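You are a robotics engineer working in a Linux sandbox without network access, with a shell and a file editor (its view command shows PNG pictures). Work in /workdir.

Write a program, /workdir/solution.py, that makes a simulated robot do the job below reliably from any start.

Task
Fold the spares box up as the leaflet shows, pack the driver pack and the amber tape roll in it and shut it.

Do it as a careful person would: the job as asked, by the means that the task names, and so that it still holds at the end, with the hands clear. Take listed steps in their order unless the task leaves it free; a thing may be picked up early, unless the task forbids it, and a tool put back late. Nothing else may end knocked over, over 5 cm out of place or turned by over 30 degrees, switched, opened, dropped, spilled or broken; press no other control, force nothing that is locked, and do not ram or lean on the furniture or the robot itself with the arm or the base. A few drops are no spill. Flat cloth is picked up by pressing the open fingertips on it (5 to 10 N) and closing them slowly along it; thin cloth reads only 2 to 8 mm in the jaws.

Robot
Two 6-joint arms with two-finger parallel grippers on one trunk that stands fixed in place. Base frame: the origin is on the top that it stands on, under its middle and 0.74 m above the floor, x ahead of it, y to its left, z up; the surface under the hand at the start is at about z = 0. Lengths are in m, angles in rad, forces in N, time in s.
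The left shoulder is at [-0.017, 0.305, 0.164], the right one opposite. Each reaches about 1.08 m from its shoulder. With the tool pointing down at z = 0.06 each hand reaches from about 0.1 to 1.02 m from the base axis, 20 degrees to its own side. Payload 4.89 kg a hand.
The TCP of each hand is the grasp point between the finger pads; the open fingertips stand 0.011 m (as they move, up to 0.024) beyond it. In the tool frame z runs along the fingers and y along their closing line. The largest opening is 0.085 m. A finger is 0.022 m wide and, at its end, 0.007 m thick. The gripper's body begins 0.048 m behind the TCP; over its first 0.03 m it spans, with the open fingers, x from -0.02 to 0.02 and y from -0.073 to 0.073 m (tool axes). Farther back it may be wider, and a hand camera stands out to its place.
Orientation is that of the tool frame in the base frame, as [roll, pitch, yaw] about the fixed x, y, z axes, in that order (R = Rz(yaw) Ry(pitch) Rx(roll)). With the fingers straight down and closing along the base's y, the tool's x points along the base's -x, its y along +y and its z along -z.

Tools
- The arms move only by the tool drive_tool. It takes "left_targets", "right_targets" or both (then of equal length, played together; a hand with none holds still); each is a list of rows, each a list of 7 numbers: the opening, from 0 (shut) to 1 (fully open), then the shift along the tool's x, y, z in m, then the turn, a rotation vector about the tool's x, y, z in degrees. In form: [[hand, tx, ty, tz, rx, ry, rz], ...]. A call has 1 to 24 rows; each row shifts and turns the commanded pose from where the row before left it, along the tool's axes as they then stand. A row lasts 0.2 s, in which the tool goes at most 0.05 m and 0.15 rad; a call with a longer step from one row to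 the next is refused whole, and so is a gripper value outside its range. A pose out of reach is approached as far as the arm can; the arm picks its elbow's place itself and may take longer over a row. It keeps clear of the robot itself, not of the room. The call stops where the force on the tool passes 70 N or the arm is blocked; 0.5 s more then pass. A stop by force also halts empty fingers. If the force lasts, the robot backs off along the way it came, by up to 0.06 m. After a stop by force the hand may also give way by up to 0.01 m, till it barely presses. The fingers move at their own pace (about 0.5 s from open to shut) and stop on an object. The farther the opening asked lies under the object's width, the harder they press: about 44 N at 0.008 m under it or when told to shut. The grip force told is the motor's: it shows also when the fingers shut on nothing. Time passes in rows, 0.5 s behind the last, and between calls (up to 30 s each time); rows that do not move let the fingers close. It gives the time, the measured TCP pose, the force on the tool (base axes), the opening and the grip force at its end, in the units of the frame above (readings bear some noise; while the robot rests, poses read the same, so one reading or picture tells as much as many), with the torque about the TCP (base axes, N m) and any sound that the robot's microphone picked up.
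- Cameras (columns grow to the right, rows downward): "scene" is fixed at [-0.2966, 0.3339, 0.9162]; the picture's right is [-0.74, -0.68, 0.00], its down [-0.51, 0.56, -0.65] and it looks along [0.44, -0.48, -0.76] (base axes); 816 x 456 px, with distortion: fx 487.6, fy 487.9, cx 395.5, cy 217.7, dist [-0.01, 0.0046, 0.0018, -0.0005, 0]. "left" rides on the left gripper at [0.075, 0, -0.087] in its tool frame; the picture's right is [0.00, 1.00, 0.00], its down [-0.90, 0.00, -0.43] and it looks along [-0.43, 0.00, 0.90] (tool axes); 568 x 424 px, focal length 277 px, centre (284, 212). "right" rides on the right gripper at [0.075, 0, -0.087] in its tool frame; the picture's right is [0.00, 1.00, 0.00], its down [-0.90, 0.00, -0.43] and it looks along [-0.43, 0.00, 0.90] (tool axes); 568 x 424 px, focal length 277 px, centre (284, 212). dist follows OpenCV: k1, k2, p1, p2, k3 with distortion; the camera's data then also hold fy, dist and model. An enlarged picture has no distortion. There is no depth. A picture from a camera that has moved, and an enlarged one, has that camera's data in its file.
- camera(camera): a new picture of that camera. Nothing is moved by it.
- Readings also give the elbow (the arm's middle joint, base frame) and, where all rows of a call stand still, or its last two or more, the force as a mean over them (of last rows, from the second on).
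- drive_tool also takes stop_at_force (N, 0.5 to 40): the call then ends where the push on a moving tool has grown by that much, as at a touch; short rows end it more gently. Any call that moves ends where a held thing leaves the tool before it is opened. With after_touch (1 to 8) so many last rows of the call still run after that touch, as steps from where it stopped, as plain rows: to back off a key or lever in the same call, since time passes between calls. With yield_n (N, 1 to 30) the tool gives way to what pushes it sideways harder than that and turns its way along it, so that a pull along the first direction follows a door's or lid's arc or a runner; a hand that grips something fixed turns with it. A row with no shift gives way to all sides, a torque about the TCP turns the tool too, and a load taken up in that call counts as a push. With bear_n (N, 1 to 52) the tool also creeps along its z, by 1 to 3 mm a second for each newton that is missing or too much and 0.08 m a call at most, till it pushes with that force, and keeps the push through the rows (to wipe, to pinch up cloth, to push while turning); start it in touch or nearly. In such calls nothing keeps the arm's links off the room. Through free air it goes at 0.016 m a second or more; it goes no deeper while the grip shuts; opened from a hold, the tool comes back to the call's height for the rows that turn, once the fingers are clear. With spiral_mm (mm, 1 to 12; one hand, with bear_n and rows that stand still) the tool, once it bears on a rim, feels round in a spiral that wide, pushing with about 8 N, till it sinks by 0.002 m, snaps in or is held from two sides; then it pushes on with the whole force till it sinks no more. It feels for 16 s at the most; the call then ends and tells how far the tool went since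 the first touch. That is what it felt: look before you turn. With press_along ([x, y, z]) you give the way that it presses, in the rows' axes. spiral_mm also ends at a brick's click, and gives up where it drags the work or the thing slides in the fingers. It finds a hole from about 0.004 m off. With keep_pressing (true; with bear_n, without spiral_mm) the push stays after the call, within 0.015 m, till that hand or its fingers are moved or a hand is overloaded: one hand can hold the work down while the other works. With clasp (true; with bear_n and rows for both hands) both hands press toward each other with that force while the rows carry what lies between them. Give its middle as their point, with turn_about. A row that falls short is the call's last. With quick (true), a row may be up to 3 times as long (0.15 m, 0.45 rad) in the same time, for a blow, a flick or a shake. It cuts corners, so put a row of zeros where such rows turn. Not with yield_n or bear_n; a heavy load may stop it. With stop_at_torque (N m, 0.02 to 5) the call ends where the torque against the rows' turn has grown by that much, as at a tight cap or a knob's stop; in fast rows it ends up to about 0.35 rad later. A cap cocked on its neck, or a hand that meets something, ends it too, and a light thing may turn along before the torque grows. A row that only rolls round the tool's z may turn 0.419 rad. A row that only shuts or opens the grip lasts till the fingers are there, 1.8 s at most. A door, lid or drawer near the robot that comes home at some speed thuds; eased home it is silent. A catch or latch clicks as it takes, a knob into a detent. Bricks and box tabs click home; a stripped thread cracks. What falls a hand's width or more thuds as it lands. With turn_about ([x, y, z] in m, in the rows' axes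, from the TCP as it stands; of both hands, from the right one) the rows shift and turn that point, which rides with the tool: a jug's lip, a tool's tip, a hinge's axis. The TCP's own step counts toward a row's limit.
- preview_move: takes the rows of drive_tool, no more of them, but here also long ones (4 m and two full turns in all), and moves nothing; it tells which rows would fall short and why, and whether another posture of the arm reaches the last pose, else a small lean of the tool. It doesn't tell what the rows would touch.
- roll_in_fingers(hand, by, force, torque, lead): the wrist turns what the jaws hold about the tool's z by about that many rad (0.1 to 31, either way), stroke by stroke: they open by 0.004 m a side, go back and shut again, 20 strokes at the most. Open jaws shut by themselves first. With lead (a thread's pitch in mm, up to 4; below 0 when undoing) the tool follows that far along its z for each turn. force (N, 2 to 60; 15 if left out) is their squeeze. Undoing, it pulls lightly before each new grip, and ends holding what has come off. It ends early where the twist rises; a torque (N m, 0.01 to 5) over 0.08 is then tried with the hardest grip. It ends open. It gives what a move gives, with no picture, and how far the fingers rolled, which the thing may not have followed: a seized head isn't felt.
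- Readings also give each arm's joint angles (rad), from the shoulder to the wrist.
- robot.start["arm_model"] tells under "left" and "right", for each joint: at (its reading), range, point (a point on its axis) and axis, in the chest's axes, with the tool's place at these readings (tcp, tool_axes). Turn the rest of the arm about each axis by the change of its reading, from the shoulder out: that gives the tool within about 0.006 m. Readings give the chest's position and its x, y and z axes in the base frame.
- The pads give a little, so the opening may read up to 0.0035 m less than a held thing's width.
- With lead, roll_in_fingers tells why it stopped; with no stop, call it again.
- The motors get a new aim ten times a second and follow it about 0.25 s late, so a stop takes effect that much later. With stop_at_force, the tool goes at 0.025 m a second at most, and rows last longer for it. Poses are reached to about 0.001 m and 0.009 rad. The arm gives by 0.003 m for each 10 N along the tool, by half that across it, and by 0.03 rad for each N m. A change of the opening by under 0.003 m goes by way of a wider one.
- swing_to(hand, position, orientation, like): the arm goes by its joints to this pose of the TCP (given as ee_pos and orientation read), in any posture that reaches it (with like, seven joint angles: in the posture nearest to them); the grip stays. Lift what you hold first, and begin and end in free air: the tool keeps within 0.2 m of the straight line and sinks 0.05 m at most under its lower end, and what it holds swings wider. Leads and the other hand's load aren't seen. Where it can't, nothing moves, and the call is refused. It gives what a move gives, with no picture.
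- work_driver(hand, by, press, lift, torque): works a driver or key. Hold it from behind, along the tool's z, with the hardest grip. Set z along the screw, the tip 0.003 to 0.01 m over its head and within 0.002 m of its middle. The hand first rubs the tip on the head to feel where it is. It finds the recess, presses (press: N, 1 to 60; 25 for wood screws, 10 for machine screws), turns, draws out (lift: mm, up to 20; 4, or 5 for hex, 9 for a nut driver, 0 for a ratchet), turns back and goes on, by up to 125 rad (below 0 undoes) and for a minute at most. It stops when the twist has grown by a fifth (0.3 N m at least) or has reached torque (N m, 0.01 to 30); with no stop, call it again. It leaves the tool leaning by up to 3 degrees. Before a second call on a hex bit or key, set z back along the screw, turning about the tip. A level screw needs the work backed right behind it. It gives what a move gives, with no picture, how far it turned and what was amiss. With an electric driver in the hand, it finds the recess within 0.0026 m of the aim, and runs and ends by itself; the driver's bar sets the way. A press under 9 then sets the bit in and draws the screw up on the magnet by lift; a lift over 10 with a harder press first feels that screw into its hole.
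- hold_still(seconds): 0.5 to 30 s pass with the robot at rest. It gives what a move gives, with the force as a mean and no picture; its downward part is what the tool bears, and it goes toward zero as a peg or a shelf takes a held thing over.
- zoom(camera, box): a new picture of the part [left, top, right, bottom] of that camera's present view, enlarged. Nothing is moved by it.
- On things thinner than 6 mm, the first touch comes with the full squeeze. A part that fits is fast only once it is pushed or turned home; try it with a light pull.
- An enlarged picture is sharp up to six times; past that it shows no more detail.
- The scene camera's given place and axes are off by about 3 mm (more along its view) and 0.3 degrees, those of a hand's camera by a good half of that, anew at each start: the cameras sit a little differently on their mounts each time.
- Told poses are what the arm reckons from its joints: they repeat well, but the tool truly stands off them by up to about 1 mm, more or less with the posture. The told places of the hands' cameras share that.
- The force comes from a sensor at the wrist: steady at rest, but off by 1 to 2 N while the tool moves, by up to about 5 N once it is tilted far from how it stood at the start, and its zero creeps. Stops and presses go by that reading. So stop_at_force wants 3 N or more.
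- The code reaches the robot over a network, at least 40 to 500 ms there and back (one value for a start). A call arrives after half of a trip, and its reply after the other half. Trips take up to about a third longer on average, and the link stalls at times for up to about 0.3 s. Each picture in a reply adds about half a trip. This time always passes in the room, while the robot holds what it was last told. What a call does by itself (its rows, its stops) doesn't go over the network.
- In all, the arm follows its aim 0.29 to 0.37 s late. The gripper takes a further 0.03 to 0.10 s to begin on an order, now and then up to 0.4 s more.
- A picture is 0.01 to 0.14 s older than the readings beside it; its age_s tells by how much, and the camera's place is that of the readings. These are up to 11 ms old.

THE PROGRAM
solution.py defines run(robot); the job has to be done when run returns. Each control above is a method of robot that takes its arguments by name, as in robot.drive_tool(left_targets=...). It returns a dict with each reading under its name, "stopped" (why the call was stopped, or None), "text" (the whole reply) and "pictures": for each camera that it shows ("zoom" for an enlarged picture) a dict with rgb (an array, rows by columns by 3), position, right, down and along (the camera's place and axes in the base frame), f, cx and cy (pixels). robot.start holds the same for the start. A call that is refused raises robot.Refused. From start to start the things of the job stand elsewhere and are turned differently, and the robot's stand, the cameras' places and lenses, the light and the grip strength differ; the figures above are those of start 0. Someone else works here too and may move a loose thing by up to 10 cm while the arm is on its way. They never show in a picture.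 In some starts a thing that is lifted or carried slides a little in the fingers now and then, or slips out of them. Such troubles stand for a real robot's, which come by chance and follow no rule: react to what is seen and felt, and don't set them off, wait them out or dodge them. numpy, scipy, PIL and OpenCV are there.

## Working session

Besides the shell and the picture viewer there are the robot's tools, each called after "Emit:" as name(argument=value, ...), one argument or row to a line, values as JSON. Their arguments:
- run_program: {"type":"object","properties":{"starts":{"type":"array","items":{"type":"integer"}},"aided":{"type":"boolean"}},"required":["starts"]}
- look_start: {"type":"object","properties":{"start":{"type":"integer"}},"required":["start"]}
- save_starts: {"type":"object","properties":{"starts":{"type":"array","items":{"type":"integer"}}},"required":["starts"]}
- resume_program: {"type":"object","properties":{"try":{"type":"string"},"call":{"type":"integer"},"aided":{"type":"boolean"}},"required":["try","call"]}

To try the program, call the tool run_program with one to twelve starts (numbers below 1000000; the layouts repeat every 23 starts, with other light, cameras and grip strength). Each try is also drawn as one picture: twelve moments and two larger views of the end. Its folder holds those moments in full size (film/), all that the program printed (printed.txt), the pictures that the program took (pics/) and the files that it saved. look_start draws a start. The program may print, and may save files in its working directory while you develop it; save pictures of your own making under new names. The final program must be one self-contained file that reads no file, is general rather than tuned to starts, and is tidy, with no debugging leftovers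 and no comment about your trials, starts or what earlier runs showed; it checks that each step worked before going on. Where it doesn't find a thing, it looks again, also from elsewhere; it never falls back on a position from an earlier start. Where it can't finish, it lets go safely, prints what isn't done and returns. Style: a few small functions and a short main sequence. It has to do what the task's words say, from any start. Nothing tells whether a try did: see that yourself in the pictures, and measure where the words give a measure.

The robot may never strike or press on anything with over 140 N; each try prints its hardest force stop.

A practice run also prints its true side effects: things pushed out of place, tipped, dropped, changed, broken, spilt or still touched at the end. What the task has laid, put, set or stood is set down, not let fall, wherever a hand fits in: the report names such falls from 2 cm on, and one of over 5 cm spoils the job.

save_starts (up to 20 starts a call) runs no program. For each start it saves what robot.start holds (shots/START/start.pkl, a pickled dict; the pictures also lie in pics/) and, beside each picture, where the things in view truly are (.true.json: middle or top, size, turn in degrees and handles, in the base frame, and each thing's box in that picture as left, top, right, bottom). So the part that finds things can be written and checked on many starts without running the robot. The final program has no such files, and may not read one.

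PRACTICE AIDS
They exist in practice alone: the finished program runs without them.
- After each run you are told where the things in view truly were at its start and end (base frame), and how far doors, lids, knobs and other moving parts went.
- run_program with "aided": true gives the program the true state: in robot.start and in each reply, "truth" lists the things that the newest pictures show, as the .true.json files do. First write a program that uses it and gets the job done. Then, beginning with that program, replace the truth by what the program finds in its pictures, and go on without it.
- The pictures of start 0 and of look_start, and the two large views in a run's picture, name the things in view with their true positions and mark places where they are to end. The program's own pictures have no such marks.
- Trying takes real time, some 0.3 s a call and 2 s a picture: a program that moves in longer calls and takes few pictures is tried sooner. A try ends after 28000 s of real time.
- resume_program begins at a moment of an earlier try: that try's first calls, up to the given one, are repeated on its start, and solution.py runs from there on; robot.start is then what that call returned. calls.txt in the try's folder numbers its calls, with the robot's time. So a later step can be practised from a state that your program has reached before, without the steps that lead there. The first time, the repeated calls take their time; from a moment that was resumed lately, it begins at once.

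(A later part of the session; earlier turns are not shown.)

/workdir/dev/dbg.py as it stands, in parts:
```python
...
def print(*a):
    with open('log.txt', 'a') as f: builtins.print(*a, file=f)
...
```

```bash
cd /workdir && ls && cat src/a_geom.py src/b_box.py
```

```text
__pycache__
dev
pics
runs
shots
solution.py
src
start0
tmp
"""Fold the spares box, pack the driver pack and the amber tape roll in it, and shut it."""
import itertools

import cv2
import numpy as np
from scipy import ndimage, optimize
from scipy.spatial.distance import cdist
from scipy.spatial.transform import Rotation

HANDS = ("left", "right")
X, Y, Z = np.eye(3)


class Failed(Exception):
    """A step could not be done."""


# ---------------------------------------------------------------- geometry

def turn(axis, degrees):
    return Rotation.from_rotvec(np.radians(degrees) * np.asarray(axis, float)).as_matrix()


def heading(degrees):
    return np.array([np.cos(np.radians(degrees)), np.sin(np.radians(degrees)), 0.0])


def down(yaw, lean=0.0, toward=0.0):
    """Tool axes: fingers down, camera on the side `yaw`, wrist leaning by `lean` to `toward`."""
    return turn(heading(toward + 90), lean) @ turn(Z, yaw) @ np.diag([1.0, -1.0, -1.0])


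def place(pose, points):
    """Base-frame places of points given in the frame pose = (x, y, yaw) on the table."""
    return np.asarray(points, float) @ turn(Z, pose[2]).T + [pose[0], pose[1], 0.0]


def local(pose, points):
    return (np.asarray(points, float) - [pose[0], pose[1], 0.0]) @ turn(Z, pose[2])


def wrap(degrees):
    return (degrees + 180.0) % 360.0 - 180.0


def other(hand):
    return HANDS[hand == "left"]


# ---------------------------------------------------------------- the arms

ARM_FOOT = np.array([0.06, -0.42, 0.164])       # right arm; the left one is its mirror image
UPPER, FORE, SIDESTEP, WRIST, TOOL = 0.425, 0.392, 0.134, 0.1, 0.242
JOINT_LOW = np.array([-2.93, -1.62, 0.25, -1.11, 0.25, -3.0])
JOINT_HIGH = np.array([2.93, 1.92, 2.80, 4.72, 2.89, 3.0])
MIRROR = {"left": np.array([1.0, -1.0, 1.0]), "right": np.ones(3)}
FULL_OPEN, FINGER_WIDE, FINGER_THICK = 0.085, 0.022, 0.007


def tip_depth(gap):
    """How far the fingertips stand beyond the TCP at this opening."""
    return np.interp(gap, [0, 0.013, 0.026, 0.038, 0.051, 0.064, 0.075, 0.085],
                     [0.0233, 0.0237, 0.0233, 0.0222, 0.0203, 0.0174, 0.0141, 0.0104])


def joints_for(hand, p, R):
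    """Elbow-up joint angles for (arrays of) tool poses; NaN where there are none."""
    m = MIRROR[hand]
    tx, tz = R[..., 0] * m, R[..., 2] * m
    w = p * m - TOOL * tz - ARM_FOOT
    with np.errstate(invalid="ignore"):
        pan = np.arctan2(w[..., 1], w[..., 0]) - np.arcsin(SIDESTEP / np.hypot(w[..., 0], w[..., 1]))
        out = np.stack([np.cos(pan), np.sin(pan), 0 * pan], -1)
        side = np.cross(Z, out)
        link = np.cross(tz, side)
        link /= np.linalg.norm(link, axis=-1, keepdims=True)
        w = w - WRIST * link
        far, high = (w * out).sum(-1), w[..., 2]
        elbow = np.arccos((far ** 2 + high ** 2 - UPPER ** 2 - FORE ** 2) / (2 * UPPER * FORE))
        lift = np.arctan2(far, high) - np.arctan2(FORE * np.sin(elbow), UPPER + FORE * np.cos(elbow))
        pitch = lift + elbow + np.arctan2(link[..., 2], (link * out).sum(-1))
        roll = np.arctan2((np.cross(tx, link) * tz).sum(-1), -(tx * link).sum(-1))
        q = np.stack([pan, lift, elbow, pitch, np.arccos((tz * side).sum(-1)), roll], -1)
        return np.where(((q > JOINT_LOW) & (q < JOINT_HIGH)).all(-1, keepdims=True), q, np.nan)


def skeleton(hand, q):
    """Shoulder, elbow, wrist, sideways axis, wrist link, TCP and tool axes at joint angles q."""
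    pan, lift, elbow, pitch, bend, roll = (q[..., i, None] for i in range(6))
    out = np.cos(pan) * X + np.sin(pan) * Y
    side = np.cross(Z, out)
    knee = ARM_FOOT + UPPER * (np.sin(lift) * out + np.cos(lift) * Z)
    wrist = knee + FORE * (np.sin(lift + elbow) * out + np.cos(lift + elbow) * Z)
    link = np.cos(pitch - lift - elbow) * out + np.sin(pitch - lift - elbow) * Z
    tz = np.cos(bend) * side + np.sin(bend) * np.cross(side, link)
    tx = -np.cos(roll) * link - np.sin(roll) * np.cross(tz, link)
    tcp = wrist + SIDESTEP * side + WRIST * link + TOOL * tz
    m = MIRROR[hand]
    axes = np.stack([tx * m, np.cross(tz * m, tx * m), tz * m], -1)
    return (ARM_FOOT + 0 * knee) * m, knee * m, wrist * m, side * m, link * m, tcp * m, axes


def chain(a, b, radius, count):
    """Spheres (x, y, z, radius) from a to b."""
    share = np.linspace(0, 1, count)[:, None]
    centres = np.asarray(a)[..., None, :] * (1 - share) + np.asarray(b)[..., None, :] * share
    return np.concatenate([centres, np.full_like(centres[..., :1], radius)], -1)


def gripper_spheres(gap):
    """The gripper with its camera, in the tool frame."""
    half, tip = gap / 2, tip_depth(gap)
    spheres = [[0, 0, -0.072, 0.028], [0.083, 0, -0.099, 0.023], [0.055, 0, -0.115, 0.012],
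               [-0.038, 0, -0.1, 0.027]]
    for s in (-1, 1):
        spheres += [[0, s * (half + 0.004), tip - 0.01, 0.012], [0, s * (half + 0.006), tip - 0.028, 0.012],
                    [0, s * (half + 0.018), tip - 0.052, 0.018], [0, s * (0.034 + half * 0.6), tip - 0.072, 0.02],
                    [0, s * (0.046 + half * 0.25), tip - 0.092, 0.021]]
    return np.array(spheres)


def arm_spheres(hand, q, gap):
    foot, knee, wrist, side, link, tcp, axes = skeleton(hand, q)
    hub, tz, grip = wrist + SIDESTEP * side, axes[..., 2], gripper_spheres(gap)
    centres = tcp[..., None, :] + grip[:, :3] @ np.swapaxes(axes, -1, -2)
    return np.concatenate([
        chain(foot - 0.13 * Z, foot + 0.01 * Z, 0.074, 3),
        chain(foot + 0.08 * side, foot + 0.15 * side, 0.068, 2),
        chain(foot + 0.138 * side, knee + 0.138 * side, 0.055, 10)[..., 1:-1, :],
        chain(knee + 0.15 * side, knee + 0.015 * side, 0.066, 3),
        chain(knee + 0.007 * side, wrist + 0.007 * side, 0.045, 10)[..., 1:-1, :],
        chain(wrist - 0.01 * side, hub, 0.045, 4),
        chain(hub - 0.02 * link, hub + 0.06 * link, 0.045, 3),
        chain(tcp - 0.26 * tz, tcp - 0.12 * tz, 0.043, 6),
        np.concatenate([centres, np.broadcast_to(grip[:, 3:], centres[..., :1].shape)], -1)], -2)


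TRUNK_LINKS, HAND_LINKS = slice(0, 13), slice(26, None)
MAST = np.concatenate([chain([-0.01, 0, 0.025], [-0.01, 0, 0.03], 0.048, 1),
                       chain([0.028, 0, 0.072], [-0.06, 0, 0.072], 0.034, 4),
                       chain([-0.02, 0, 0.1], [-0.14, 0, 0.8], 0.024, 26)])


# ---------------------------------------------------------------- the blank
# Its frame: origin under the middle of the floor panel, y toward the lid. Outlines are in mm.

CARD = 0.003


def both_halves(half):
    return half + [(-x, y) for x, y in reversed(half)]


def cut_blank():
    """name -> (parent, a point of the crease, the way from it into the panel, outline)."""
    panels = {
        "floor": (None, (0, 0), Y, both_halves([(86.3, -81.7), (86.3, 81.7)])),
        "front": ("floor", (0, -81.7), -Y, both_halves([(87.8, -132.6), (87.8, -81.7)])),
        "rim": ("front", (0, -132.6), -Y, both_halves([(84, -139.4), (84, -132.6)])),
        "inner": ("rim", (0, -139.4), -Y, both_halves(
            [(30, -187.5), (32, -190.5), (63, -190.5), (65, -187.5), (81, -187.5), (84, -139.4)])),
        "back": ("floor", (0, 81.7), Y, both_halves([(86.3, 81.7), (86.3, 132.6)])),
        "lid": ("back", (0, 132.6), Y, both_halves([(82.2, 132.6), (82.2, 285.6)])),
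        "flap": ("lid", (0, 285.6), Y, both_halves([(76.5, 285.6), (64.7, 327.6)]))}
    for s, mark in ((-1, "-"), (1, "+")):
        wing = [(82.2, 138.2), (91, 140), (100, 146), (110, 157), (118, 171), (124, 186), (124, 262), (82.2, 278.5)]
        side = [(86.3, -78.8), (137.2, -78.8), (137.2, 78.8), (86.3, 78.8)]
        ear = [(89.3, 78.8), (135.3, 78.8), (135.3, 117), (125, 137), (89.3, 137)]
        panels["wing" + mark] = ("lid", (s * 82.2, 222), s * X, [(s * x, y) for x, y in wing])
        panels["side" + mark] = ("floor", (s * 86.3, 0), s * X, [(s * x, y) for x, y in side])
        for e, end in ((-1, "front ear"), (1, "back ear")):
            panels[end + mark] = ("side" + mark, (s * 112, e * 78.3), e * Y, [(s * x, e * y) for x, y in ear])
    lay = lambda mm: np.c_[np.reshape(mm, (-1, 2)) / 1000, np.full(np.size(mm) // 2, CARD / 2)]
    return {name: (parent, lay(crease)[0], way, lay(outline)) for name, (parent, crease, way, outline) in panels.items()}


PANELS = cut_blank()


def panel_frame(name, folds):
    """Turn and shift that take a panel from the flat blank to where the folds (degrees) put it."""
    parent, crease, way, _ = PANELS[name]
    if parent is None:
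        return np.eye(3), np.zeros(3)
    R, t = panel_frame(parent, folds)
    if not folds.get(name):
        return R, t
    bend = turn(np.cross(way, Z), folds[name])
    return R @ bend, t + R @ (crease - bend @ crease)


def folded(name, folds, points=None):
    R, t = panel_frame(name, folds)
    return (PANELS[name][3] if points is None else points) @ R.T + t


def panel_points(name, spacing=0.018):
    outline = PANELS[name][3]
    low, high = outline.min(0), outline.max(0)
    xs, ys = (np.linspace(low[i], high[i], 2 + int((high[i] - low[i]) / spacing)) for i in (0, 1))
    return np.array([[x, y, CARD / 2] for x in xs for y in ys])


def box_spheres(pose, folds, skip=()):
    """The raised panels as small spheres."""
    points = np.concatenate([folded(name, folds, panel_points(name)) for name in PANELS if name not in skip])
    points = place(pose, points[points[:, 2] > 0.012])
    return np.c_[points, np.full(len(points), 0.002)]
```

```bash
cd /workdir && cat src/c_motion.py src/e_strokes.py
```

```text
# ---------------------------------------------------------------- clearance

LEAFLET_HALF, LEAFLET_TOP = 0.21, np.array([0.147, 0.265])     # from the middle of its lower edge
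LEAFLET_DEEP = 0.195


def gaps(spheres, obstacles):
    """Least distance to the obstacles for each set (last but one axis) of spheres."""
    if not len(obstacles):
        return np.full(spheres.shape[:-2], 1.0)
    flat = spheres.reshape(-1, 4)
    apart = (cdist(flat[:, :3], obstacles[:, :3]) - obstacles[:, 3]).min(1) - flat[:, 3]
    return apart.reshape(spheres.shape[:-1]).min(-1)


def leaflet_gaps(spheres, leaflet):
    if leaflet is None:
        return np.full(spheres.shape[:-2], 1.0)
    x, y, z = np.moveaxis(local(leaflet, spheres[..., :3]), -1, 0)
    up = np.clip((y * LEAFLET_TOP[0] + z * LEAFLET_TOP[1]) / (LEAFLET_TOP @ LEAFLET_TOP), 0, 1)
    face = np.hypot(y - up * LEAFLET_TOP[0], z - up * LEAFLET_TOP[1])
    prop = np.hypot(np.maximum(y - LEAFLET_DEEP, 0), np.maximum(z - LEAFLET_TOP[1], 0))
    across = np.where(y * LEAFLET_TOP[1] > np.minimum(z, LEAFLET_TOP[1]) * LEAFLET_TOP[0], prop, face)
    return (np.hypot(across, np.maximum(abs(x) - LEAFLET_HALF, 0)) - spheres[..., 3]).min(-1)


def room_gaps(spheres, leaflet):
    """Clearance of an arm from the mast, the leaflet, the table and its own trunk."""
    hand, trunk = spheres[..., HAND_LINKS, None, :], spheres[..., None, TRUNK_LINKS, :]
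    own = (np.linalg.norm(hand[..., :3] - trunk[..., :3], axis=-1) - hand[..., 3] - trunk[..., 3]).min((-1, -2))
    moving = spheres[..., 5:, :]
    table = (moving[..., :-10, 2] - moving[..., :-10, 3]).min(-1)
    return np.minimum.reduce([own, table, gaps(moving, MAST), leaflet_gaps(moving, leaflet)])


def poses_spheres(hand, poses):
    """Spheres of the arm at each of these poses; None if one is out of reach."""
    q = joints_for(hand, np.array([p for p, _, _ in poses]), np.array([R for _, R, _ in poses]))
    if np.isnan(q).any() or (len(q) > 1 and abs(np.diff(q[:, 5])).max() > np.pi):
        return None
    return arm_spheres(hand, q, max(gap for _, _, gap in poses))


def shifted(pose, by, gap=None):
    return pose[0] + by, pose[1], pose[2] if gap is None else gap


# ---------------------------------------------------------------- motion

class Rig:
    """The robot, its commanded poses (position, axes, opening) and what is known to be around it."""

    def __init__(self, robot):
        self.robot, self.reading = robot, robot.start
        self.aim = {hand: (*self.measured(hand), min(self.opening(hand), FULL_OPEN)) for hand in HANDS}
        self.leaflet = self.box = self.holder = None
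        self.folds, self.items = {}, {}
        self.random = np.random.default_rng(0)

    def measured(self, hand):
        turned = Rotation.from_euler("xyz", self.reading[hand + "_orientation"])
        return np.array(self.reading[hand + "_ee_pos"]), turned.as_matrix()

    def opening(self, hand):
        return self.reading[hand + "_opening"]

    def force(self, hand):
        return np.array(self.reading[hand + "_contact_force"])

    def joints(self, hand):
        return np.delete(self.reading[hand + "_joint angles"], 2)

    def spheres(self, hand):
        return arm_spheres(hand, self.joints(hand), self.aim[hand][2])

    def drive(self, hand, path, step=0.045, swing=0.14, **options):
        """Takes the hand through the poses. Returns why it was stopped, or None."""
        todo = fine_steps([self.aim[hand]] + list(path), step, swing)
        while todo:
            now, todo = todo[:24], todo[24:]
            rows = [row_between(a, b) for a, b in zip([self.aim[hand]] + now, now)]
            self.reading = self.robot.drive_tool(**{hand + "_targets": rows}, **options)
            self.aim[hand] = now[-1]
            if self.reading["stopped"]:
                for each in HANDS:
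                    self.aim[each] = (*self.measured(each), self.aim[each][2])
                return self.reading["stopped"]
        return None

    def obstacles(self):
        things = [[[*pose[:2], 0.0, 0.045]] for pose in self.items.values()]
        return np.concatenate([np.zeros((0, 4)), *things] + ([box_spheres(self.box, self.folds)] if self.box is not None else []))

    def route(self, hand, goal):
        """Joint angles along a clear way to the goal, or None."""
        start, end = joints_for(hand, *self.aim[hand][:2]), joints_for(hand, *goal[:2])
        start = self.joints(hand) if np.isnan(start).any() else start
        if np.isnan(end).any():
            return None
        things, mate = self.obstacles(), self.spheres(other(hand))

        def clearance(q):
            spheres = arm_spheres(hand, q, goal[2])
            low = spheres[..., -10:, 2].min(-1) - 0.02
            return np.minimum.reduce([room_gaps(spheres, self.leaflet), gaps(spheres, mate),
                                      gaps(spheres[..., 20:, :], things), low])

        at_ends = clearance(np.array([start, end]))
        for stops in self.detours(hand, goal, start, end):
            corners = np.array([start, *stops, end])
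            if np.isnan(corners).any():
                continue
            q = np.concatenate([np.linspace(a, b, 2 + int(abs(b - a).max() / 0.05))[1:] for a, b in zip(corners, corners[1:])])
            need = np.minimum.reduce([np.full(len(q), 0.025)] + [
                gap - 0.003 + 0.03 * abs(q - edge).max(1) for gap, edge in zip(at_ends, (start, end))])
            if (clearance(q[::5]) >= need[::5]).all() and (clearance(q) >= need).all():
                return q
        return None

    def detours(self, hand, goal, start, end):
        yield []
        over = lambda pose, z: joints_for(hand, np.r_[pose[0][:2], max(z, pose[0][2])], pose[1])
        for z in (0.13, 0.18, 0.25, 0.33):
            yield [over(self.aim[hand], z), over(goal, z)]
        for spread in np.linspace(0.1, 0.7, 200):
            z = self.random.uniform(0.1, 0.35)
            a, b = over(self.aim[hand], z), over(goal, z)
            a, b = np.where(np.isnan(a), start, a), np.where(np.isnan(b), end, b)
            middle = (a + b) / 2 + spread * self.random.normal(size=6) * [1, 0.7, 0.7, 0, 0, 0]
            middle[3] = middle[1] + middle[2]
            middle = np.clip(middle, JOINT_LOW, JOINT_HIGH)
            yield [a, np.r_[middle[:5], a[5]], np.r_[middle[:5], b[5]], b]

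    def travel(self, hand, goal):
        """Goes to the goal through free air."""
        q = self.route(hand, goal)
        if q is None:
            raise Failed(f"the {hand} arm has no clear way")
        tcp, axes = skeleton(hand, q)[5:]
        stop = self.drive(hand, thinned([self.aim[hand]] + [(p, R, goal[2]) for p, R in zip(tcp, axes)]))
        if stop or np.linalg.norm(self.measured(hand)[0] - goal[0]) > 0.008:
            raise Failed(f"the {hand} arm was held up: {stop}")


def angle_between(a, b):
    return Rotation.from_matrix(a[1].T @ b[1]).as_rotvec()


def row_between(a, b):
    row = [np.clip(b[2] / FULL_OPEN, 0, 1), *a[1].T @ (b[0] - a[0]), *np.degrees(angle_between(a, b))]
    return [float(value) for value in row]


def fine_steps(path, step, swing):
    steps = []
    for a, b in zip(path, path[1:]):
        spin = angle_between(a, b)
        count = int(np.ceil(max(np.linalg.norm(b[0] - a[0]) / step, np.linalg.norm(spin) / swing, 1)))
        for share in np.arange(1, count + 1) / count:
            steps.append((a[0] + share * (b[0] - a[0]), a[1] @ Rotation.from_rotvec(share * spin).as_matrix(), b[2]))
    return steps


def thinned(path):
    """Leaves out the poses that one row can skip."""
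    kept = [path[0]]
    for pose, following in zip(path[1:], path[2:]):
        if np.linalg.norm(following[0] - kept[-1][0]) > 0.045 or np.linalg.norm(angle_between(kept[-1], following)) > 0.14:
            kept.append(pose)
    return kept[1:] + [path[-1]]


# ---------------------------------------------------------------- strokes
# A stroke is a list of legs (poses in the blank's frame, metres a row).

HOVER = 0.085


def touch_pose(point, R, push, gap=0.0):
    """The pose that puts the fingertips' foremost corner or edge along `push` at the point."""
    ahead = R.T @ push
    ahead = np.where(abs(ahead) > 0.05, np.sign(ahead), 0)
    corner = [ahead[0] * FINGER_WIDE / 2, ahead[1] * (gap / 2 + FINGER_THICK), tip_depth(gap)]
    return point - R @ corner, R, gap


def above(pose, height=HOVER):
    return shifted(pose, max(height + tip_depth(pose[2]) - pose[0][2], 0) * Z)


def arc(crease, way, radius, degrees):
    return crease + radius * (np.cos(np.radians(degrees)) * way + np.sin(np.radians(degrees)) * Z)


def pry_stroke(crease, way, length, R, squeeze, upto):
    """Pushes on a flat panel's edge and takes it up by friction, so that it stays off the table."""
    at = lambda point: touch_pose(point - 0.0008 * Z, R, -way)
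    outside = at(crease + (length + 0.006) * way)
    rise = [at(arc(crease, way, length - squeeze, a)) for a in np.linspace(0, upto, 7)]
    return [([above(outside), shifted(outside, 0.008 * Z)], 0.04), ([outside, outside, rise[0]] + rise, 0.005),
            ([at(crease + (length + 0.006) * way + 0.8 * length * Z)], 0.012)]


def crease_stroke(crease, way, length, R, start, upto):
    """Catches a panel that stands at `start` by its edge and folds it over to `upto`."""
    reach = 0.01

    def at(a):
        face = CARD / 2 * (np.sin(np.radians(a)) * way - np.cos(np.radians(a)) * Z)
        tip = arc(crease, way, length - 0.002, a) - reach * Z if a < 90 else arc(crease, way, length - reach - 0.002, a)
        return touch_pose(np.maximum(tip + face, [-1, -1, 0.003]), R, -way)

    outside = touch_pose(crease + (length + 0.006) * way + 0.003 * Z, R, -way)
    over = [at(a) for a in np.linspace(start, upto, 2 + int((upto - start) / 12))]
    back = [shifted(at(a), 0.004 * way) for a in np.linspace(upto - 20, sprung(upto) - 8, 4)]
    return [([outside], 0.03), (over + [over[-1]], 0.01), (back + [above(shifted(back[-1], 0.008 * way))], 0.03)]


def sprung(degrees):
    """Where a crease comes to rest after it was folded this far."""
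    return max(0.6 * (degrees - 15), 0)


def fold_strokes(name, upto, places):
    """Ways to fold a flat panel over, with the finger at one of these places along its edge."""
    _, crease, way, outline = PANELS[name]
    length = ((outline - crease) @ way).max()
    for along, flip in itertools.product(places, (0, 180)):
        R, at = down(np.degrees(np.arctan2(way[1], way[0])) + flip), crease + along * abs(np.cross(way, Z))
        yield pry_stroke(at, way, length, R, 0.007, 55) + crease_stroke(at, way, length, R, 22, upto)


def ear_strokes(name, folds, upto):
    """Ways to swing an ear in round the end of its raised side wall."""
    _, crease, way, _ = PANELS[name]
    corners = np.array([[x * 0.011, y * 0.012, z] for x in (-1, 1) for y in (-1, 1) for z in (-0.006, -0.022)])
    for yaw in range(0, 360, 45):
        R, path = down(yaw), []
        for a in [-18, *np.linspace(5, upto, 12), upto, upto - 35, sprung(upto) + 10, sprung(upto) - 20]:
            frame, shift = panel_frame(name, {**folds, name: a})
            outward = -frame[:, 2]
            spot = frame @ (crease + 0.036 * way) + shift
            depth = CARD / 2 - (corners @ R.T @ outward).min()
            flat = outward * [1, 1, 0]
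            path.append((spot + depth * flat / (flat @ flat) + tip_depth(0) * Z, R, 0.0))
        yield [([above(path[0]), path[0]], 0.04), (path[1:-3], 0.016), (path[-3:] + [above(path[-1])], 0.04)]


def in_base(box, poses):
    spin = turn(Z, box[2])
    return [(spin @ p + [box[0], box[1], 0.0], spin @ R, gap) for p, R, gap in poses]


def hold_poses(spots):
    """Ways to stand the shut fingers on these spots of card."""
    leans = [(0, 0)] + [(22, toward) for toward in range(0, 360, 45)]
    poses = []
    for (x, y), (lean, toward), yaw in itertools.product(spots, leans, range(0, 360, 90)):
        poses.append(touch_pose(np.array([x, y, CARD]), down(toward + yaw, lean, toward), -Z))
    return poses


def key_poses(stroke):
    poses = [pose for leg, _ in stroke for pose in leg]
    ends = [leg[-1] for leg, _ in stroke]
    return [poses[0]] + ends + poses[3::5]


def plan_fold(rig, box, strokes, holds, things, enough=0.025):
    """The clearest pairing of a stroke by one hand with a hold by the other: (clearance, hand, stroke, hold)."""
    best, best_score = (-1.0, None, None, None), -1.0
    holds = in_base(box, holds)
    for hand in HANDS:
        mate = other(hand)
        q = joints_for(mate, np.array([p for p, _, _ in holds]), np.array([R for _, R, _ in holds]))
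        usable = np.flatnonzero(~np.isnan(q[:, 0]))
        if not len(usable):
            continue
        standing = arm_spheres(mate, q[usable], 0.0)
        free = np.minimum(room_gaps(standing, rig.leaflet), gaps(standing[:, -16:], things) + 0.017)
        effort = abs(q[usable] - rig.joints(mate)).sum(1)
        for stroke in strokes:
            keys = in_base(box, key_poses(stroke))
            moving = poses_spheres(hand, keys)
            if moving is None:
                continue
            clear = np.minimum(free, room_gaps(moving, rig.leaflet).min())
            cost = 0.0012 * (effort + abs(joints_for(hand, *keys[0][:2]) - rig.joints(hand)).sum())
            hopeful = np.flatnonzero(np.minimum(clear, enough) - cost > best_score)
            if not len(hopeful):
                continue
            clear = np.minimum(clear[hopeful], gaps(standing[hopeful, 16:], moving[:, 16:].reshape(-1, 4)))
            score = np.minimum(clear, enough) - cost[hopeful]
            if score.max() > best_score:
                best_score = score.max()
                best = (clear[score.argmax()], hand, stroke, holds[usable[hopeful[score.argmax()]]])
    return best
```

```bash
cd /workdir && cat dev/dbg.py dev/x1.py dev/e6.py dev/e7.py dev/e8.py dev/b dev/l dev/m.py; ls runs
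```

```text
# ---- development aids
import builtins, time, pickle
from PIL import Image
np.set_printoptions(precision=4, suppress=True, linewidth=200)
def print(*a):
    with open('log.txt', 'a') as f: builtins.print(*a, file=f)
TRUTH = {}
NAMES = {'side-':'left side','side+':'right side','front ear-':'left front ear','front ear+':'right front ear','back ear-':'left back ear','back ear+':'right back ear','front':'front wall','rim':'wall top','inner':'inner wall','back':'back wall','lid':'lid','wing-':'left lid wing','wing+':'right lid wing','flap':'lid flap'}
SHORT = dict(zip(NAMES,'S- S+ FE- FE+ BE- BE+ FR RIM IN BK LID W- W+ FL'.split()))
def note(rep):
    for t in TRUTH.values(): t['old']=1
    for t in rep.get('truth') or []: TRUTH[t['name']] = dict(t)
    return rep
def true_folds():
    return {k: TRUTH['spares box '+n]['now'] for k, n in NAMES.items() if 'spares box '+n in TRUTH}
def true_box():
    t = TRUTH['spares box']; return np.array([*t['centre'][:2], t['yaw']])
def true_leaflet():
    t = TRUTH.get('box leaflet')
    return None if t is None else np.array([*place((*t['centre'][:2], t['yaw']), [0, -0.0965, 0])[:2], t['yaw']])
LASTF={}
def peek(rig, cam, tag='', save=None, full=False):
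    rep = note(rig.robot.camera(camera=cam))
    if save: Image.fromarray(rep['pictures'][cam]['rgb']).save(save + '.png')
    if 'spares box' in TRUTH:
        f=true_folds()
        print(f'   <{tag}>', *true_box(), TRUTH['spares box']['tilt'] or '', ' '.join(f"{SHORT[k]}={v:.0f}{'?' if TRUTH['spares box '+NAMES[k]].get('old') else ''}" for k, v in f.items() if full or abs(v-LASTF.get(k,0)) > 0.9))
        LASTF.update({k:v for k,v in f.items() if full or abs(v-LASTF.get(k,0))>0.9})
    return rep['pictures'][cam]
def closeup(rig, name, pt=(0,0,0.03), size=0.16):
    p=rig.robot.start['pictures'].get('scene') or rig.robot.camera(camera='scene')['pictures']['scene']
    d=place(rig.box,pt)-np.array(p['position']); z=d@p['along']; u=p['cx']+p['f']*(d@p['right'])/z; v=p['cy']+p['f']*(d@p['down'])/z; r=p['f']*size/z
    rep=note(rig.robot.zoom(camera='scene',box=[int(max(0,u-1.3*r)),int(max(0,v-r*.75)),int(min(815,u+1.3*r)),int(min(455,v+r*.75))]))
    Image.fromarray(rep['pictures']['zoom']['rgb']).save(name+'.png')
def show(rig, tag='', hands=HANDS):
    out = f"[{tag}] t={rig.reading['t']:.0f}"
    Q = turn(Z, -rig.box[2]) if rig.box is not None else np.eye(3); f = lambda v: ','.join(f'{x:.1f}' for x in v)
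    for h in hands:
        out += f" {h[0].upper()} e={f(Q @ (rig.measured(h)[0] - rig.aim[h][0]) * 1000)} F={f(Q @ rig.force(h))}"
    extra=[l for l in rig.reading['text'].split('\n') if not l.startswith(('left_','right_','t:','chest','left joints','right joints'))]
    print(out, *extra)
def let_go(rig):
    if rig.holder:
        hand, rig.holder = rig.holder[0], None
        p, R, gap = rig.aim[hand]
        rig.drive(hand, [shifted(rig.aim[hand], 0.02*Z), shifted(rig.aim[hand], 0.02*Z - 0.08 * R[:, 2])])
def hold(rig, hand, pose, press=0.011):
    if rig.holder and rig.holder[0]==hand and np.linalg.norm(rig.holder[1][0]-pose[0])<0.008 and np.linalg.norm(angle_between(rig.holder[1],pose))<0.1: return
    let_go(rig)
    hov=shifted(pose, 0.01*Z-0.08*pose[1][:,2])
    if gaps(poses_spheres(hand,[hov,pose]),rig.spheres(other(hand))).min()<0.02 or rig.route(hand,hov) is None: park(rig,other(hand))
    rig.travel(hand, hov)
    rig.drive(hand, [shifted(pose,0.01*Z), shifted(pose,0.002*Z), shifted(pose,-0.002*Z), shifted(pose,-0.007*Z), shifted(pose,-press*Z)])
    rig.holder=(hand,pose)
def park(rig,hand):
    rig.travel(hand,(np.array([0.3,-0.25,0.33])*MIRROR[hand],down(180),0.0))
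def fold(rig,name,strokes,spots,apex,dbg=True,press=0.011):
    t0=time.time()
    things=np.concatenate([box_spheres(rig.box,rig.folds),box_spheres(rig.box,{**rig.folds,**apex})])
    c,hand,stroke,pose=plan_fold(rig,rig.box,list(strokes),hold_poses(spots),things)
    print('##',name,hand,round(c,3),local(rig.box,pose[0]),round(time.time()-t0,1))
    hold(rig,other(hand),pose,press)
    rig.travel(hand,in_base(rig.box,stroke[0][0])[0])
    for i,(leg,step) in enumerate(stroke):
        rig.drive(hand,in_base(rig.box,leg),step)
        if i==len(stroke)-2 or dbg>1: show(rig,i); peek(rig,hand,'apex')
    peek(rig,hand,'rest',save=name); rig.folds=true_folds(); 
def begin(robot):
    rig=Rig(robot); note(robot.start); 
    for c in ('scene','left','right'): peek(rig,c)
    rig.box=true_box(); rig.leaflet=true_leaflet(); rig.folds=true_folds()
    return rig
def run(robot):
    rig=begin(robot)
    for h in HANDS: rig.drive(h,[above(rig.aim[h],0.35)])
    for h in HANDS: park(rig,h)
    for s,m in ((-1,'-'),(1,'+')):
        fold(rig,'side'+m,fold_strokes('side'+m,138,(-0.02,0.02)),[(-s*0.055,0),(-s*0.035,0)],{'side'+m:138})
    for e,end in ((-1,'front ear'),(1,'back ear')):
        for s,m in ((1,'+'),(-1,'-')):
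            up=150 if s>0 else 165
            fold(rig,end+m,ear_strokes(end+m,rig.folds,up),[(0,-e*0.06),(-s*0.03,-e*0.04),(0,-e*0.11)],{end+m:up})
    let_go(rig)
    for h in HANDS: park(rig,h)
    closeup(rig,'z'); peek(rig,'left',full=True)
def on_inner(front, over, radius, lift=CARD/2):
    folds={'front':front,'rim':over/2,'inner':over/2}
    return folded('inner',folds,PANELS['inner'][1]-radius*Y-lift*Z)
def run(robot):
    rig=begin(robot)
    R=down(0); 
    def finger(point,gap,edge):  # leading finger: its inner face lies `edge` behind the point
        return point+(-edge-gap/2)*Y+tip_depth(gap)*Z,R,gap
    out=finger(on_inner(0,0,0.055,0.0008),0,0.007)
    st=pry_stroke(np.array([0,-0.137,CARD/2]),-Y,0.0505,R,0.006,60)+[([shifted(out,0.003*Z-0.006*Y)],0.03)]
    st+=[([finger(on_inner(a,b,0.046)-0.013*Z,0,0.011) for a,b in L],0.012) for L in ([(0,20),(15,28),(35,30)],[(50,30),(65,30),(80,30),(90,25)])]
    st+=[([finger(on_inner(90,b,0.035),0,0.008) for b in (40,55)],0.01),([finger(on_inner(90,b,0.033),0.0,0.007) for b in (70,85)],0.01)]
    def jaw(b,r,slack):
        p=on_inner(90,b,r); return finger(p,p[1]+0.0832+slack,0)
    st+=[([jaw(90,0.028,0.015),jaw(90,0.028,0.015),jaw(105,0.028,0.015),jaw(120,0.028,0.012)],0.01),([jaw(125,0.028,0.002),jaw(140,0.028,0.001)],0.01),([jaw(155,0.03,0),jaw(165,0.03,0)],0.01),([jaw(178,0.03,0)],0.01)]
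    st+=[([shifted(st[-1][0][-1],0*Z,0.0)]*3,0.01),([shifted(st[-1][0][-1],0*Z,0.04)]*2,0.01),([shifted(st[-1][0][-1],0.08*Z,0.04)],0.03)]
    hold(rig,'right',in_base(rig.box,[touch_pose(np.array([0,0.11,CARD]),down(90),-Z)])[0],0.008)
    rig.travel('left',in_base(rig.box,st[0][0])[0])
    for i,(leg,step) in enumerate(st):
        rig.drive('left',in_base(rig.box,leg),step); show(rig,i,['left']); peek(rig,'left',save=f'l{i:02d}')
        if i==5 and true_folds()['front']<50: return
        if i>=6: closeup(rig,f'z{i:02d}',(0,-0.06,0.04),0.12)
    let_go(rig)
    for h in HANDS: park(rig,h)
    closeup(rig,'z'); peek(rig,'left',full=True)
def run(robot):
    rig=begin(robot)
    for h in HANDS: rig.drive(h,[above(rig.aim[h],0.35)])
    for h in HANDS: park(rig,h)
    fold(rig,'side-',fold_strokes('side-',138,(-0.02,0.02)),[(0.055,0)],{'side-':138})
    hand=other(rig.holder[0]); R=turn(Z,-rig.box[2])@rig.aim[hand][1]; y=local(rig.box,rig.aim[hand][0])[1]
    _,c,w,_=PANELS['side-']
    for up,wait in ((138,0),(138,0),(138,25),(148,0),(156,0),(164,0),(172,0),(180,0),(95,0)):
        st=crease_stroke(c+y*Y,w,0.051,R,60,up)
        rig.drive(hand,in_base(rig.box,[above(st[0][0][0]),shifted(st[0][0][0],0.02*Z-0.008*w)]))
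        rig.drive(hand,in_base(rig.box,st[1][0]+[st[1][0][-1]]),0.012)
        if wait: robot.hold_still(seconds=wait)
        show(rig,up,[hand]); peek(rig,hand,'apex')
        rig.drive(hand,in_base(rig.box,st[1][0][::-1]),0.03); peek(rig,hand,'rest')
    let_go(rig)
#!/bin/bash
cd /workdir; cat src/*.py dev/dbg.py $(for x in "$@"; do echo dev/$x.py; done) > solution.py; python3 -m py_compile solution.py
#!/bin/bash
# show log of the newest run(s)
n=${1:-1}
for d in $(ls -d /workdir/runs/* | sort -t/ -k4 -n | tail -$n); do echo "## $d"; cat $d/log.txt; done
#!/usr/bin/env python3
"""montage: m.py [-c cols] [-w width] files... -> tmp/a.png ; names without / are taken from the newest run"""
import sys,glob,os
from PIL import Image, ImageDraw
a=sys.argv[1:]; cols=2; W=None; run=sorted(glob.glob('/workdir/runs/*'),key=lambda p:int(os.path.basename(p).split('_')[0]))[-1]
while a and a[0][0]=='-':
    if a[0]=='-c': cols=int(a[1])
    if a[0]=='-w': W=int(a[1])
    if a[0]=='-r': run=glob.glob(f'/workdir/runs/{int(a[1]):03d}_*')[0]
    a=a[2:]
fs=[]
for x in a:
    fs+=sorted(glob.glob(x if x[0]=='/' else os.path.join(run,x if x.endswith('g') else x+'.png')))
ims=[Image.open(f).convert('RGB') for f in fs]
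if W: ims=[i.resize((W,int(i.height*W/i.width)),Image.LANCZOS) for i in ims]
w=max(i.width for i in ims); h=max(i.height for i in ims)
out=Image.new('RGB',(w*min(cols,len(ims)),h*((len(ims)+cols-1)//cols)))
for k,(i,f) in enumerate(zip(ims,fs)):
    ImageDraw.Draw(i).text((3,3),os.path.basename(os.path.dirname(f))[:14]+' '+os.path.basename(f)[:-4],fill=(255,0,0)); out.paste(i,((k%cols)*w,(k//cols)*h))
out.save('/workdir/tmp/a.png'); print(run,len(fs),out.size)
002_start1
004_start2
005_start4
006_start4
007_start4
008_start4
009_start4
010_start7
012_start4
013_start4
014_start4
015_start4
016_start4
017_start4
```

View /workdir/start0/pics/000_scene.png

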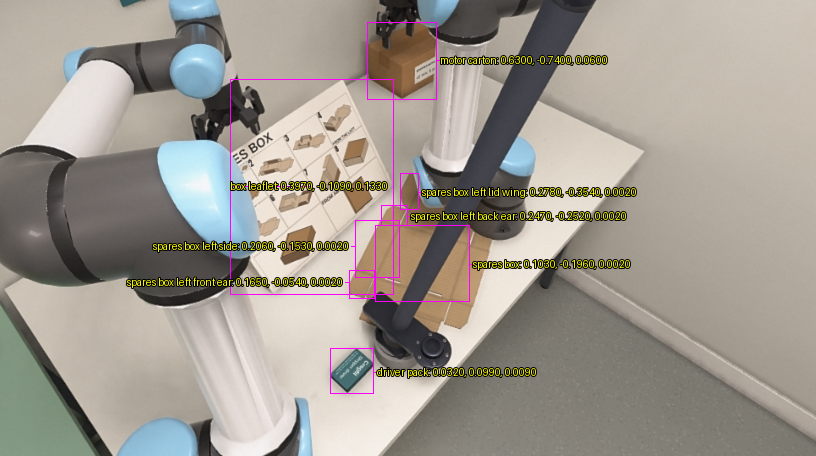

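```bash
cd /workdir && ls runs/013_start4 runs/013_start4/pics | head -60; ls tmp pics; cat shots/4/pics/*scene.true.json | python3 -c "
import json,sys
d=json.load(sys.stdin)
for t in d: print(t)
" | cut -c1-600
```

```text
runs/013_start4:
back ear+.png
back ear-.png
calls.txt
film
film.png
front ear+.png
front ear-.png
log.txt
pics
printed.txt
side+.png
side-.png
solution.py
z.png

runs/013_start4/pics:
000_left.json
000_left.png
000_right.json
000_right.png
000_scene.json
000_scene.png
001_scene.json
001_scene.png
002_left.json
002_left.png
003_right.json
003_right.png
022_right.json
022_right.png
024_right.json
024_right.png
037_left.json
037_left.png
040_left.json
040_left.png
048_left.json
048_left.png
051_left.json
051_left.png
060_left.json
060_left.png
062_left.json
062_left.png
071_right.json
071_right.png
073_right.json
073_right.png
078_right.json
078_right.png
081_right.json
081_right.png
086_zoom.json
086_zoom.png
087_left.json
087_left.png
pics:

tmp:
a.png
k.py
o.py
ov.py
ov0.png
ov1.png
ov2.png
ov3.png
time_s
things
```

```bash
cd /workdir && dev/m.py -c 2 -w 700 /workdir/runs/013_start4/z.png /workdir/runs/016_start4/z.png; cat runs/013_start4/log.txt | cut -c1-220; python3 - <<'E'
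import json
d=json.load(open('/workdir/shots/4/pics/000_scene.true.json'))
for t in d['things']: print(t)
E
ls runs/002_start1/pics runs/004_start2/pics | head -40
```

```text
/workdir/runs/017_start4 2 (1400, 388)
   <> 0.248 -0.04 160.0  
   <> 0.248 -0.04 160.0  
   <> 0.248 -0.04 160.0  
## side- right 0.032 [0.0566 0.0016 0.0272] 0.1
[4] t=31 L e=0.9,0.8,8.7 F=7.7,-2.7,24.8 R e=-1.0,0.3,1.6 F=-2.9,0.0,2.7
   <apex> 0.247 -0.041 160.0  S-=134
   <rest> 0.247 -0.041 160.0  S-=69
## side+ left 0.015 [-0.0335  0.      0.0287] 0.0
[4] t=52 L e=0.7,-0.0,1.9 F=1.8,-1.1,3.3 R e=-4.4,-0.9,10.5 F=-5.7,3.9,29.2
   <apex> 0.251 -0.041 160.0  S+=132
   <rest> 0.251 -0.041 160.0  S+=69
## front ear+ left 0.048 [-0.0285  0.04    0.0287] 0.0
[1] t=66 L e=0.4,0.1,0.3 F=-0.6,-1.0,0.4 R e=-0.1,0.0,10.6 F=4.8,5.9,34.9
   <apex> 0.251 -0.041 160.0  S+=65 FE+=148
   <rest> 0.251 -0.041 160.0  S+=62 FE+=76
## front ear- left 0.035 [0.0015 0.11   0.0287] 0.1
[1] t=80 L e=1.0,0.3,0.7 F=0.5,-0.3,0.1 R e=-0.7,0.2,10.5 F=6.9,5.6,37.2
   <apex> 0.251 -0.041 160.0  S-=63 FE-=157
   <rest> 0.251 -0.041 160.0  FE-=82
## back ear+ right 0.033 [ 0.0015 -0.11    0.0287] 0.0
[1] t=94 L e=0.2,0.1,10.6 F=8.2,-1.8,34.3 R e=-0.5,0.3,0.1 F=-1.1,0.8,0.6
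   <apex> 0.251 -0.041 160.0  BE+=152
   <rest> 0.251 -0.041 160.0  S+=61 BE+=79
## back ear- right 0.033 [ 0.0015 -0.11    0.0287] 0.1
[1] t=103 L e=0.0,0.3,10.6 F=7.5,-1.8,34.4 R e=-0.7,0.7,-0.0 F=0.3,0.6,0.6
   <apex> 0.252 -0.041 160.0  S-=62 BE-=156
   <rest> 0.252 -0.041 160.0  S-=60 BE-=81
   <> 0.252 -0.041 160.0  S-=60 S+=61? FE-=82 FE+=76 BE-=81 BE+=79 FR=0 RIM=1 IN=-0 BK=-0 LID=0 W-=0 W+=0? FL=0
{'name': 'spares box', 'centre': [0.248, -0.04, 0.002], 'size': [0.173, 0.163, 0.003], 'yaw': 160.0, 'tilt': 0, 'foot_top_z': [0.0, 0.003], 'box': [314, 147, 419, 246]}
{'name': 'spares box inside', 'top': [0.248, -0.042, 0.003], 'size': [0.146, 0.126], 'yaw': 160.0}
{'name': 'amber tape roll', 'centre': [0.004, 0.179, 0.008], 'size': [0.054, 0.054, 0.016], 'yaw': 50.0, 'tilt': 0, 'foot_top_z': [0.0, 0.016], 'box': [394, 325, 420, 353]}
{'name': 'box leaflet', 'centre': [0.564, -0.037, 0.133], 'size': [0.42, 0.193, 0.265], 'yaw': -85.0, 'tilt': 0, 'foot_top_z': [0.0, 0.265], 'box': [126, -22, 334, 221]}
{'name': 'spares box left front ear', 'centre': [0.39, 0.022, 0.002], 'handles': [[0.388, 0.047, 0.002]], 'moves': 'turns', 'axis': [0.94, -0.34, 0.0], 'pivot': [0.381, -0.006, 0.002], 'now': -0.0, 'shut_open': [90.0, 0.0], 'box': [284, 170, 314, 200]}
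{'name': 'spares box left side', 'centre': [0.354, -0.079, 0.002], 'moves': 'turns', 'axis': [-0.34, -0.94, 0.0], 'pivot': [0.329, -0.07, 0.002], 'now': 0.0, 'shut_open': [90.0, 0.0], 'box': [302, 132, 372, 186]}
{'name': 'spares box left back ear', 'centre': [0.317, -0.179, 0.002], 'handles': [[0.3, -0.196, 0.002]], 'moves': 'turns', 'axis': [-0.94, 0.34, 0.0], 'pivot': [0.327, -0.153, 0.002], 'now': 0.0, 'shut_open': [90.0, 0.0], 'box': [359, 122, 391, 147]}
{'name': 'spares box front wall', 'centre': [0.285, 0.06, 0.002], 'moves': 'turns', 'axis': [0.94, -0.34, 0.0], 'pivot': [0.276, 0.036, 0.002], 'now': -0.0, 'shut_open': [90.0, 0.0], 'box': [295, 186, 360, 254]}
{'name': 'spares box wall top', 'centre': [0.295, 0.087, 0.002], 'moves': 'turns', 'axis': [0.94, -0.34, 0.0], 'pivot': [0.294, 0.084, 0.002], 'now': -0.0, 'shut_open': [90.0, 0.0], 'box': [293, 201, 331, 247]}
{'name': 'spares box inner wall', 'centre': [0.305, 0.114, 0.002], 'handles': [[0.31, 0.13, 0.002]], 'moves': 'turns', 'axis': [0.94, -0.34, 0.0], 'pivot': [0.296, 0.09, 0.002], 'now': -0.0, 'shut_open': [90.0, 0.0], 'box': [275, 202, 326, 246]}
{'name': 'spares box left lid wing', 'centre': [0.271, -0.275, 0.002], 'handles': [[0.281, -0.291, 0.002]], 'moves': 'turns', 'axis': [-0.34, -0.94, 0.0], 'pivot': [0.254, -0.265, 0.002], 'now': 0.0, 'shut_open': [90.0, 0.0], 'box': [392, 95, 440, 135]}
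{'name': 'spares box back wall', 'centre': [0.211, -0.141, 0.002], 'moves': 'turns', 'axis': [-0.94, 0.34, 0.0], 'pivot': [0.22, -0.117, 0.002], 'now': -0.0, 'shut_open': [90.0, 0.0], 'box': [373, 135, 437, 202]}
runs/002_start1/pics:
000_left.json
000_left.png
000_right.json
000_right.png
000_scene.json
000_scene.png

runs/004_start2/pics:
000_left.json
000_left.png
000_right.json
000_right.png
000_scene.json
000_scene.png
001_zoom.json
001_zoom.png
002_zoom.json
002_zoom.png
003_zoom.json
003_zoom.png
004_zoom.json
004_zoom.png
```

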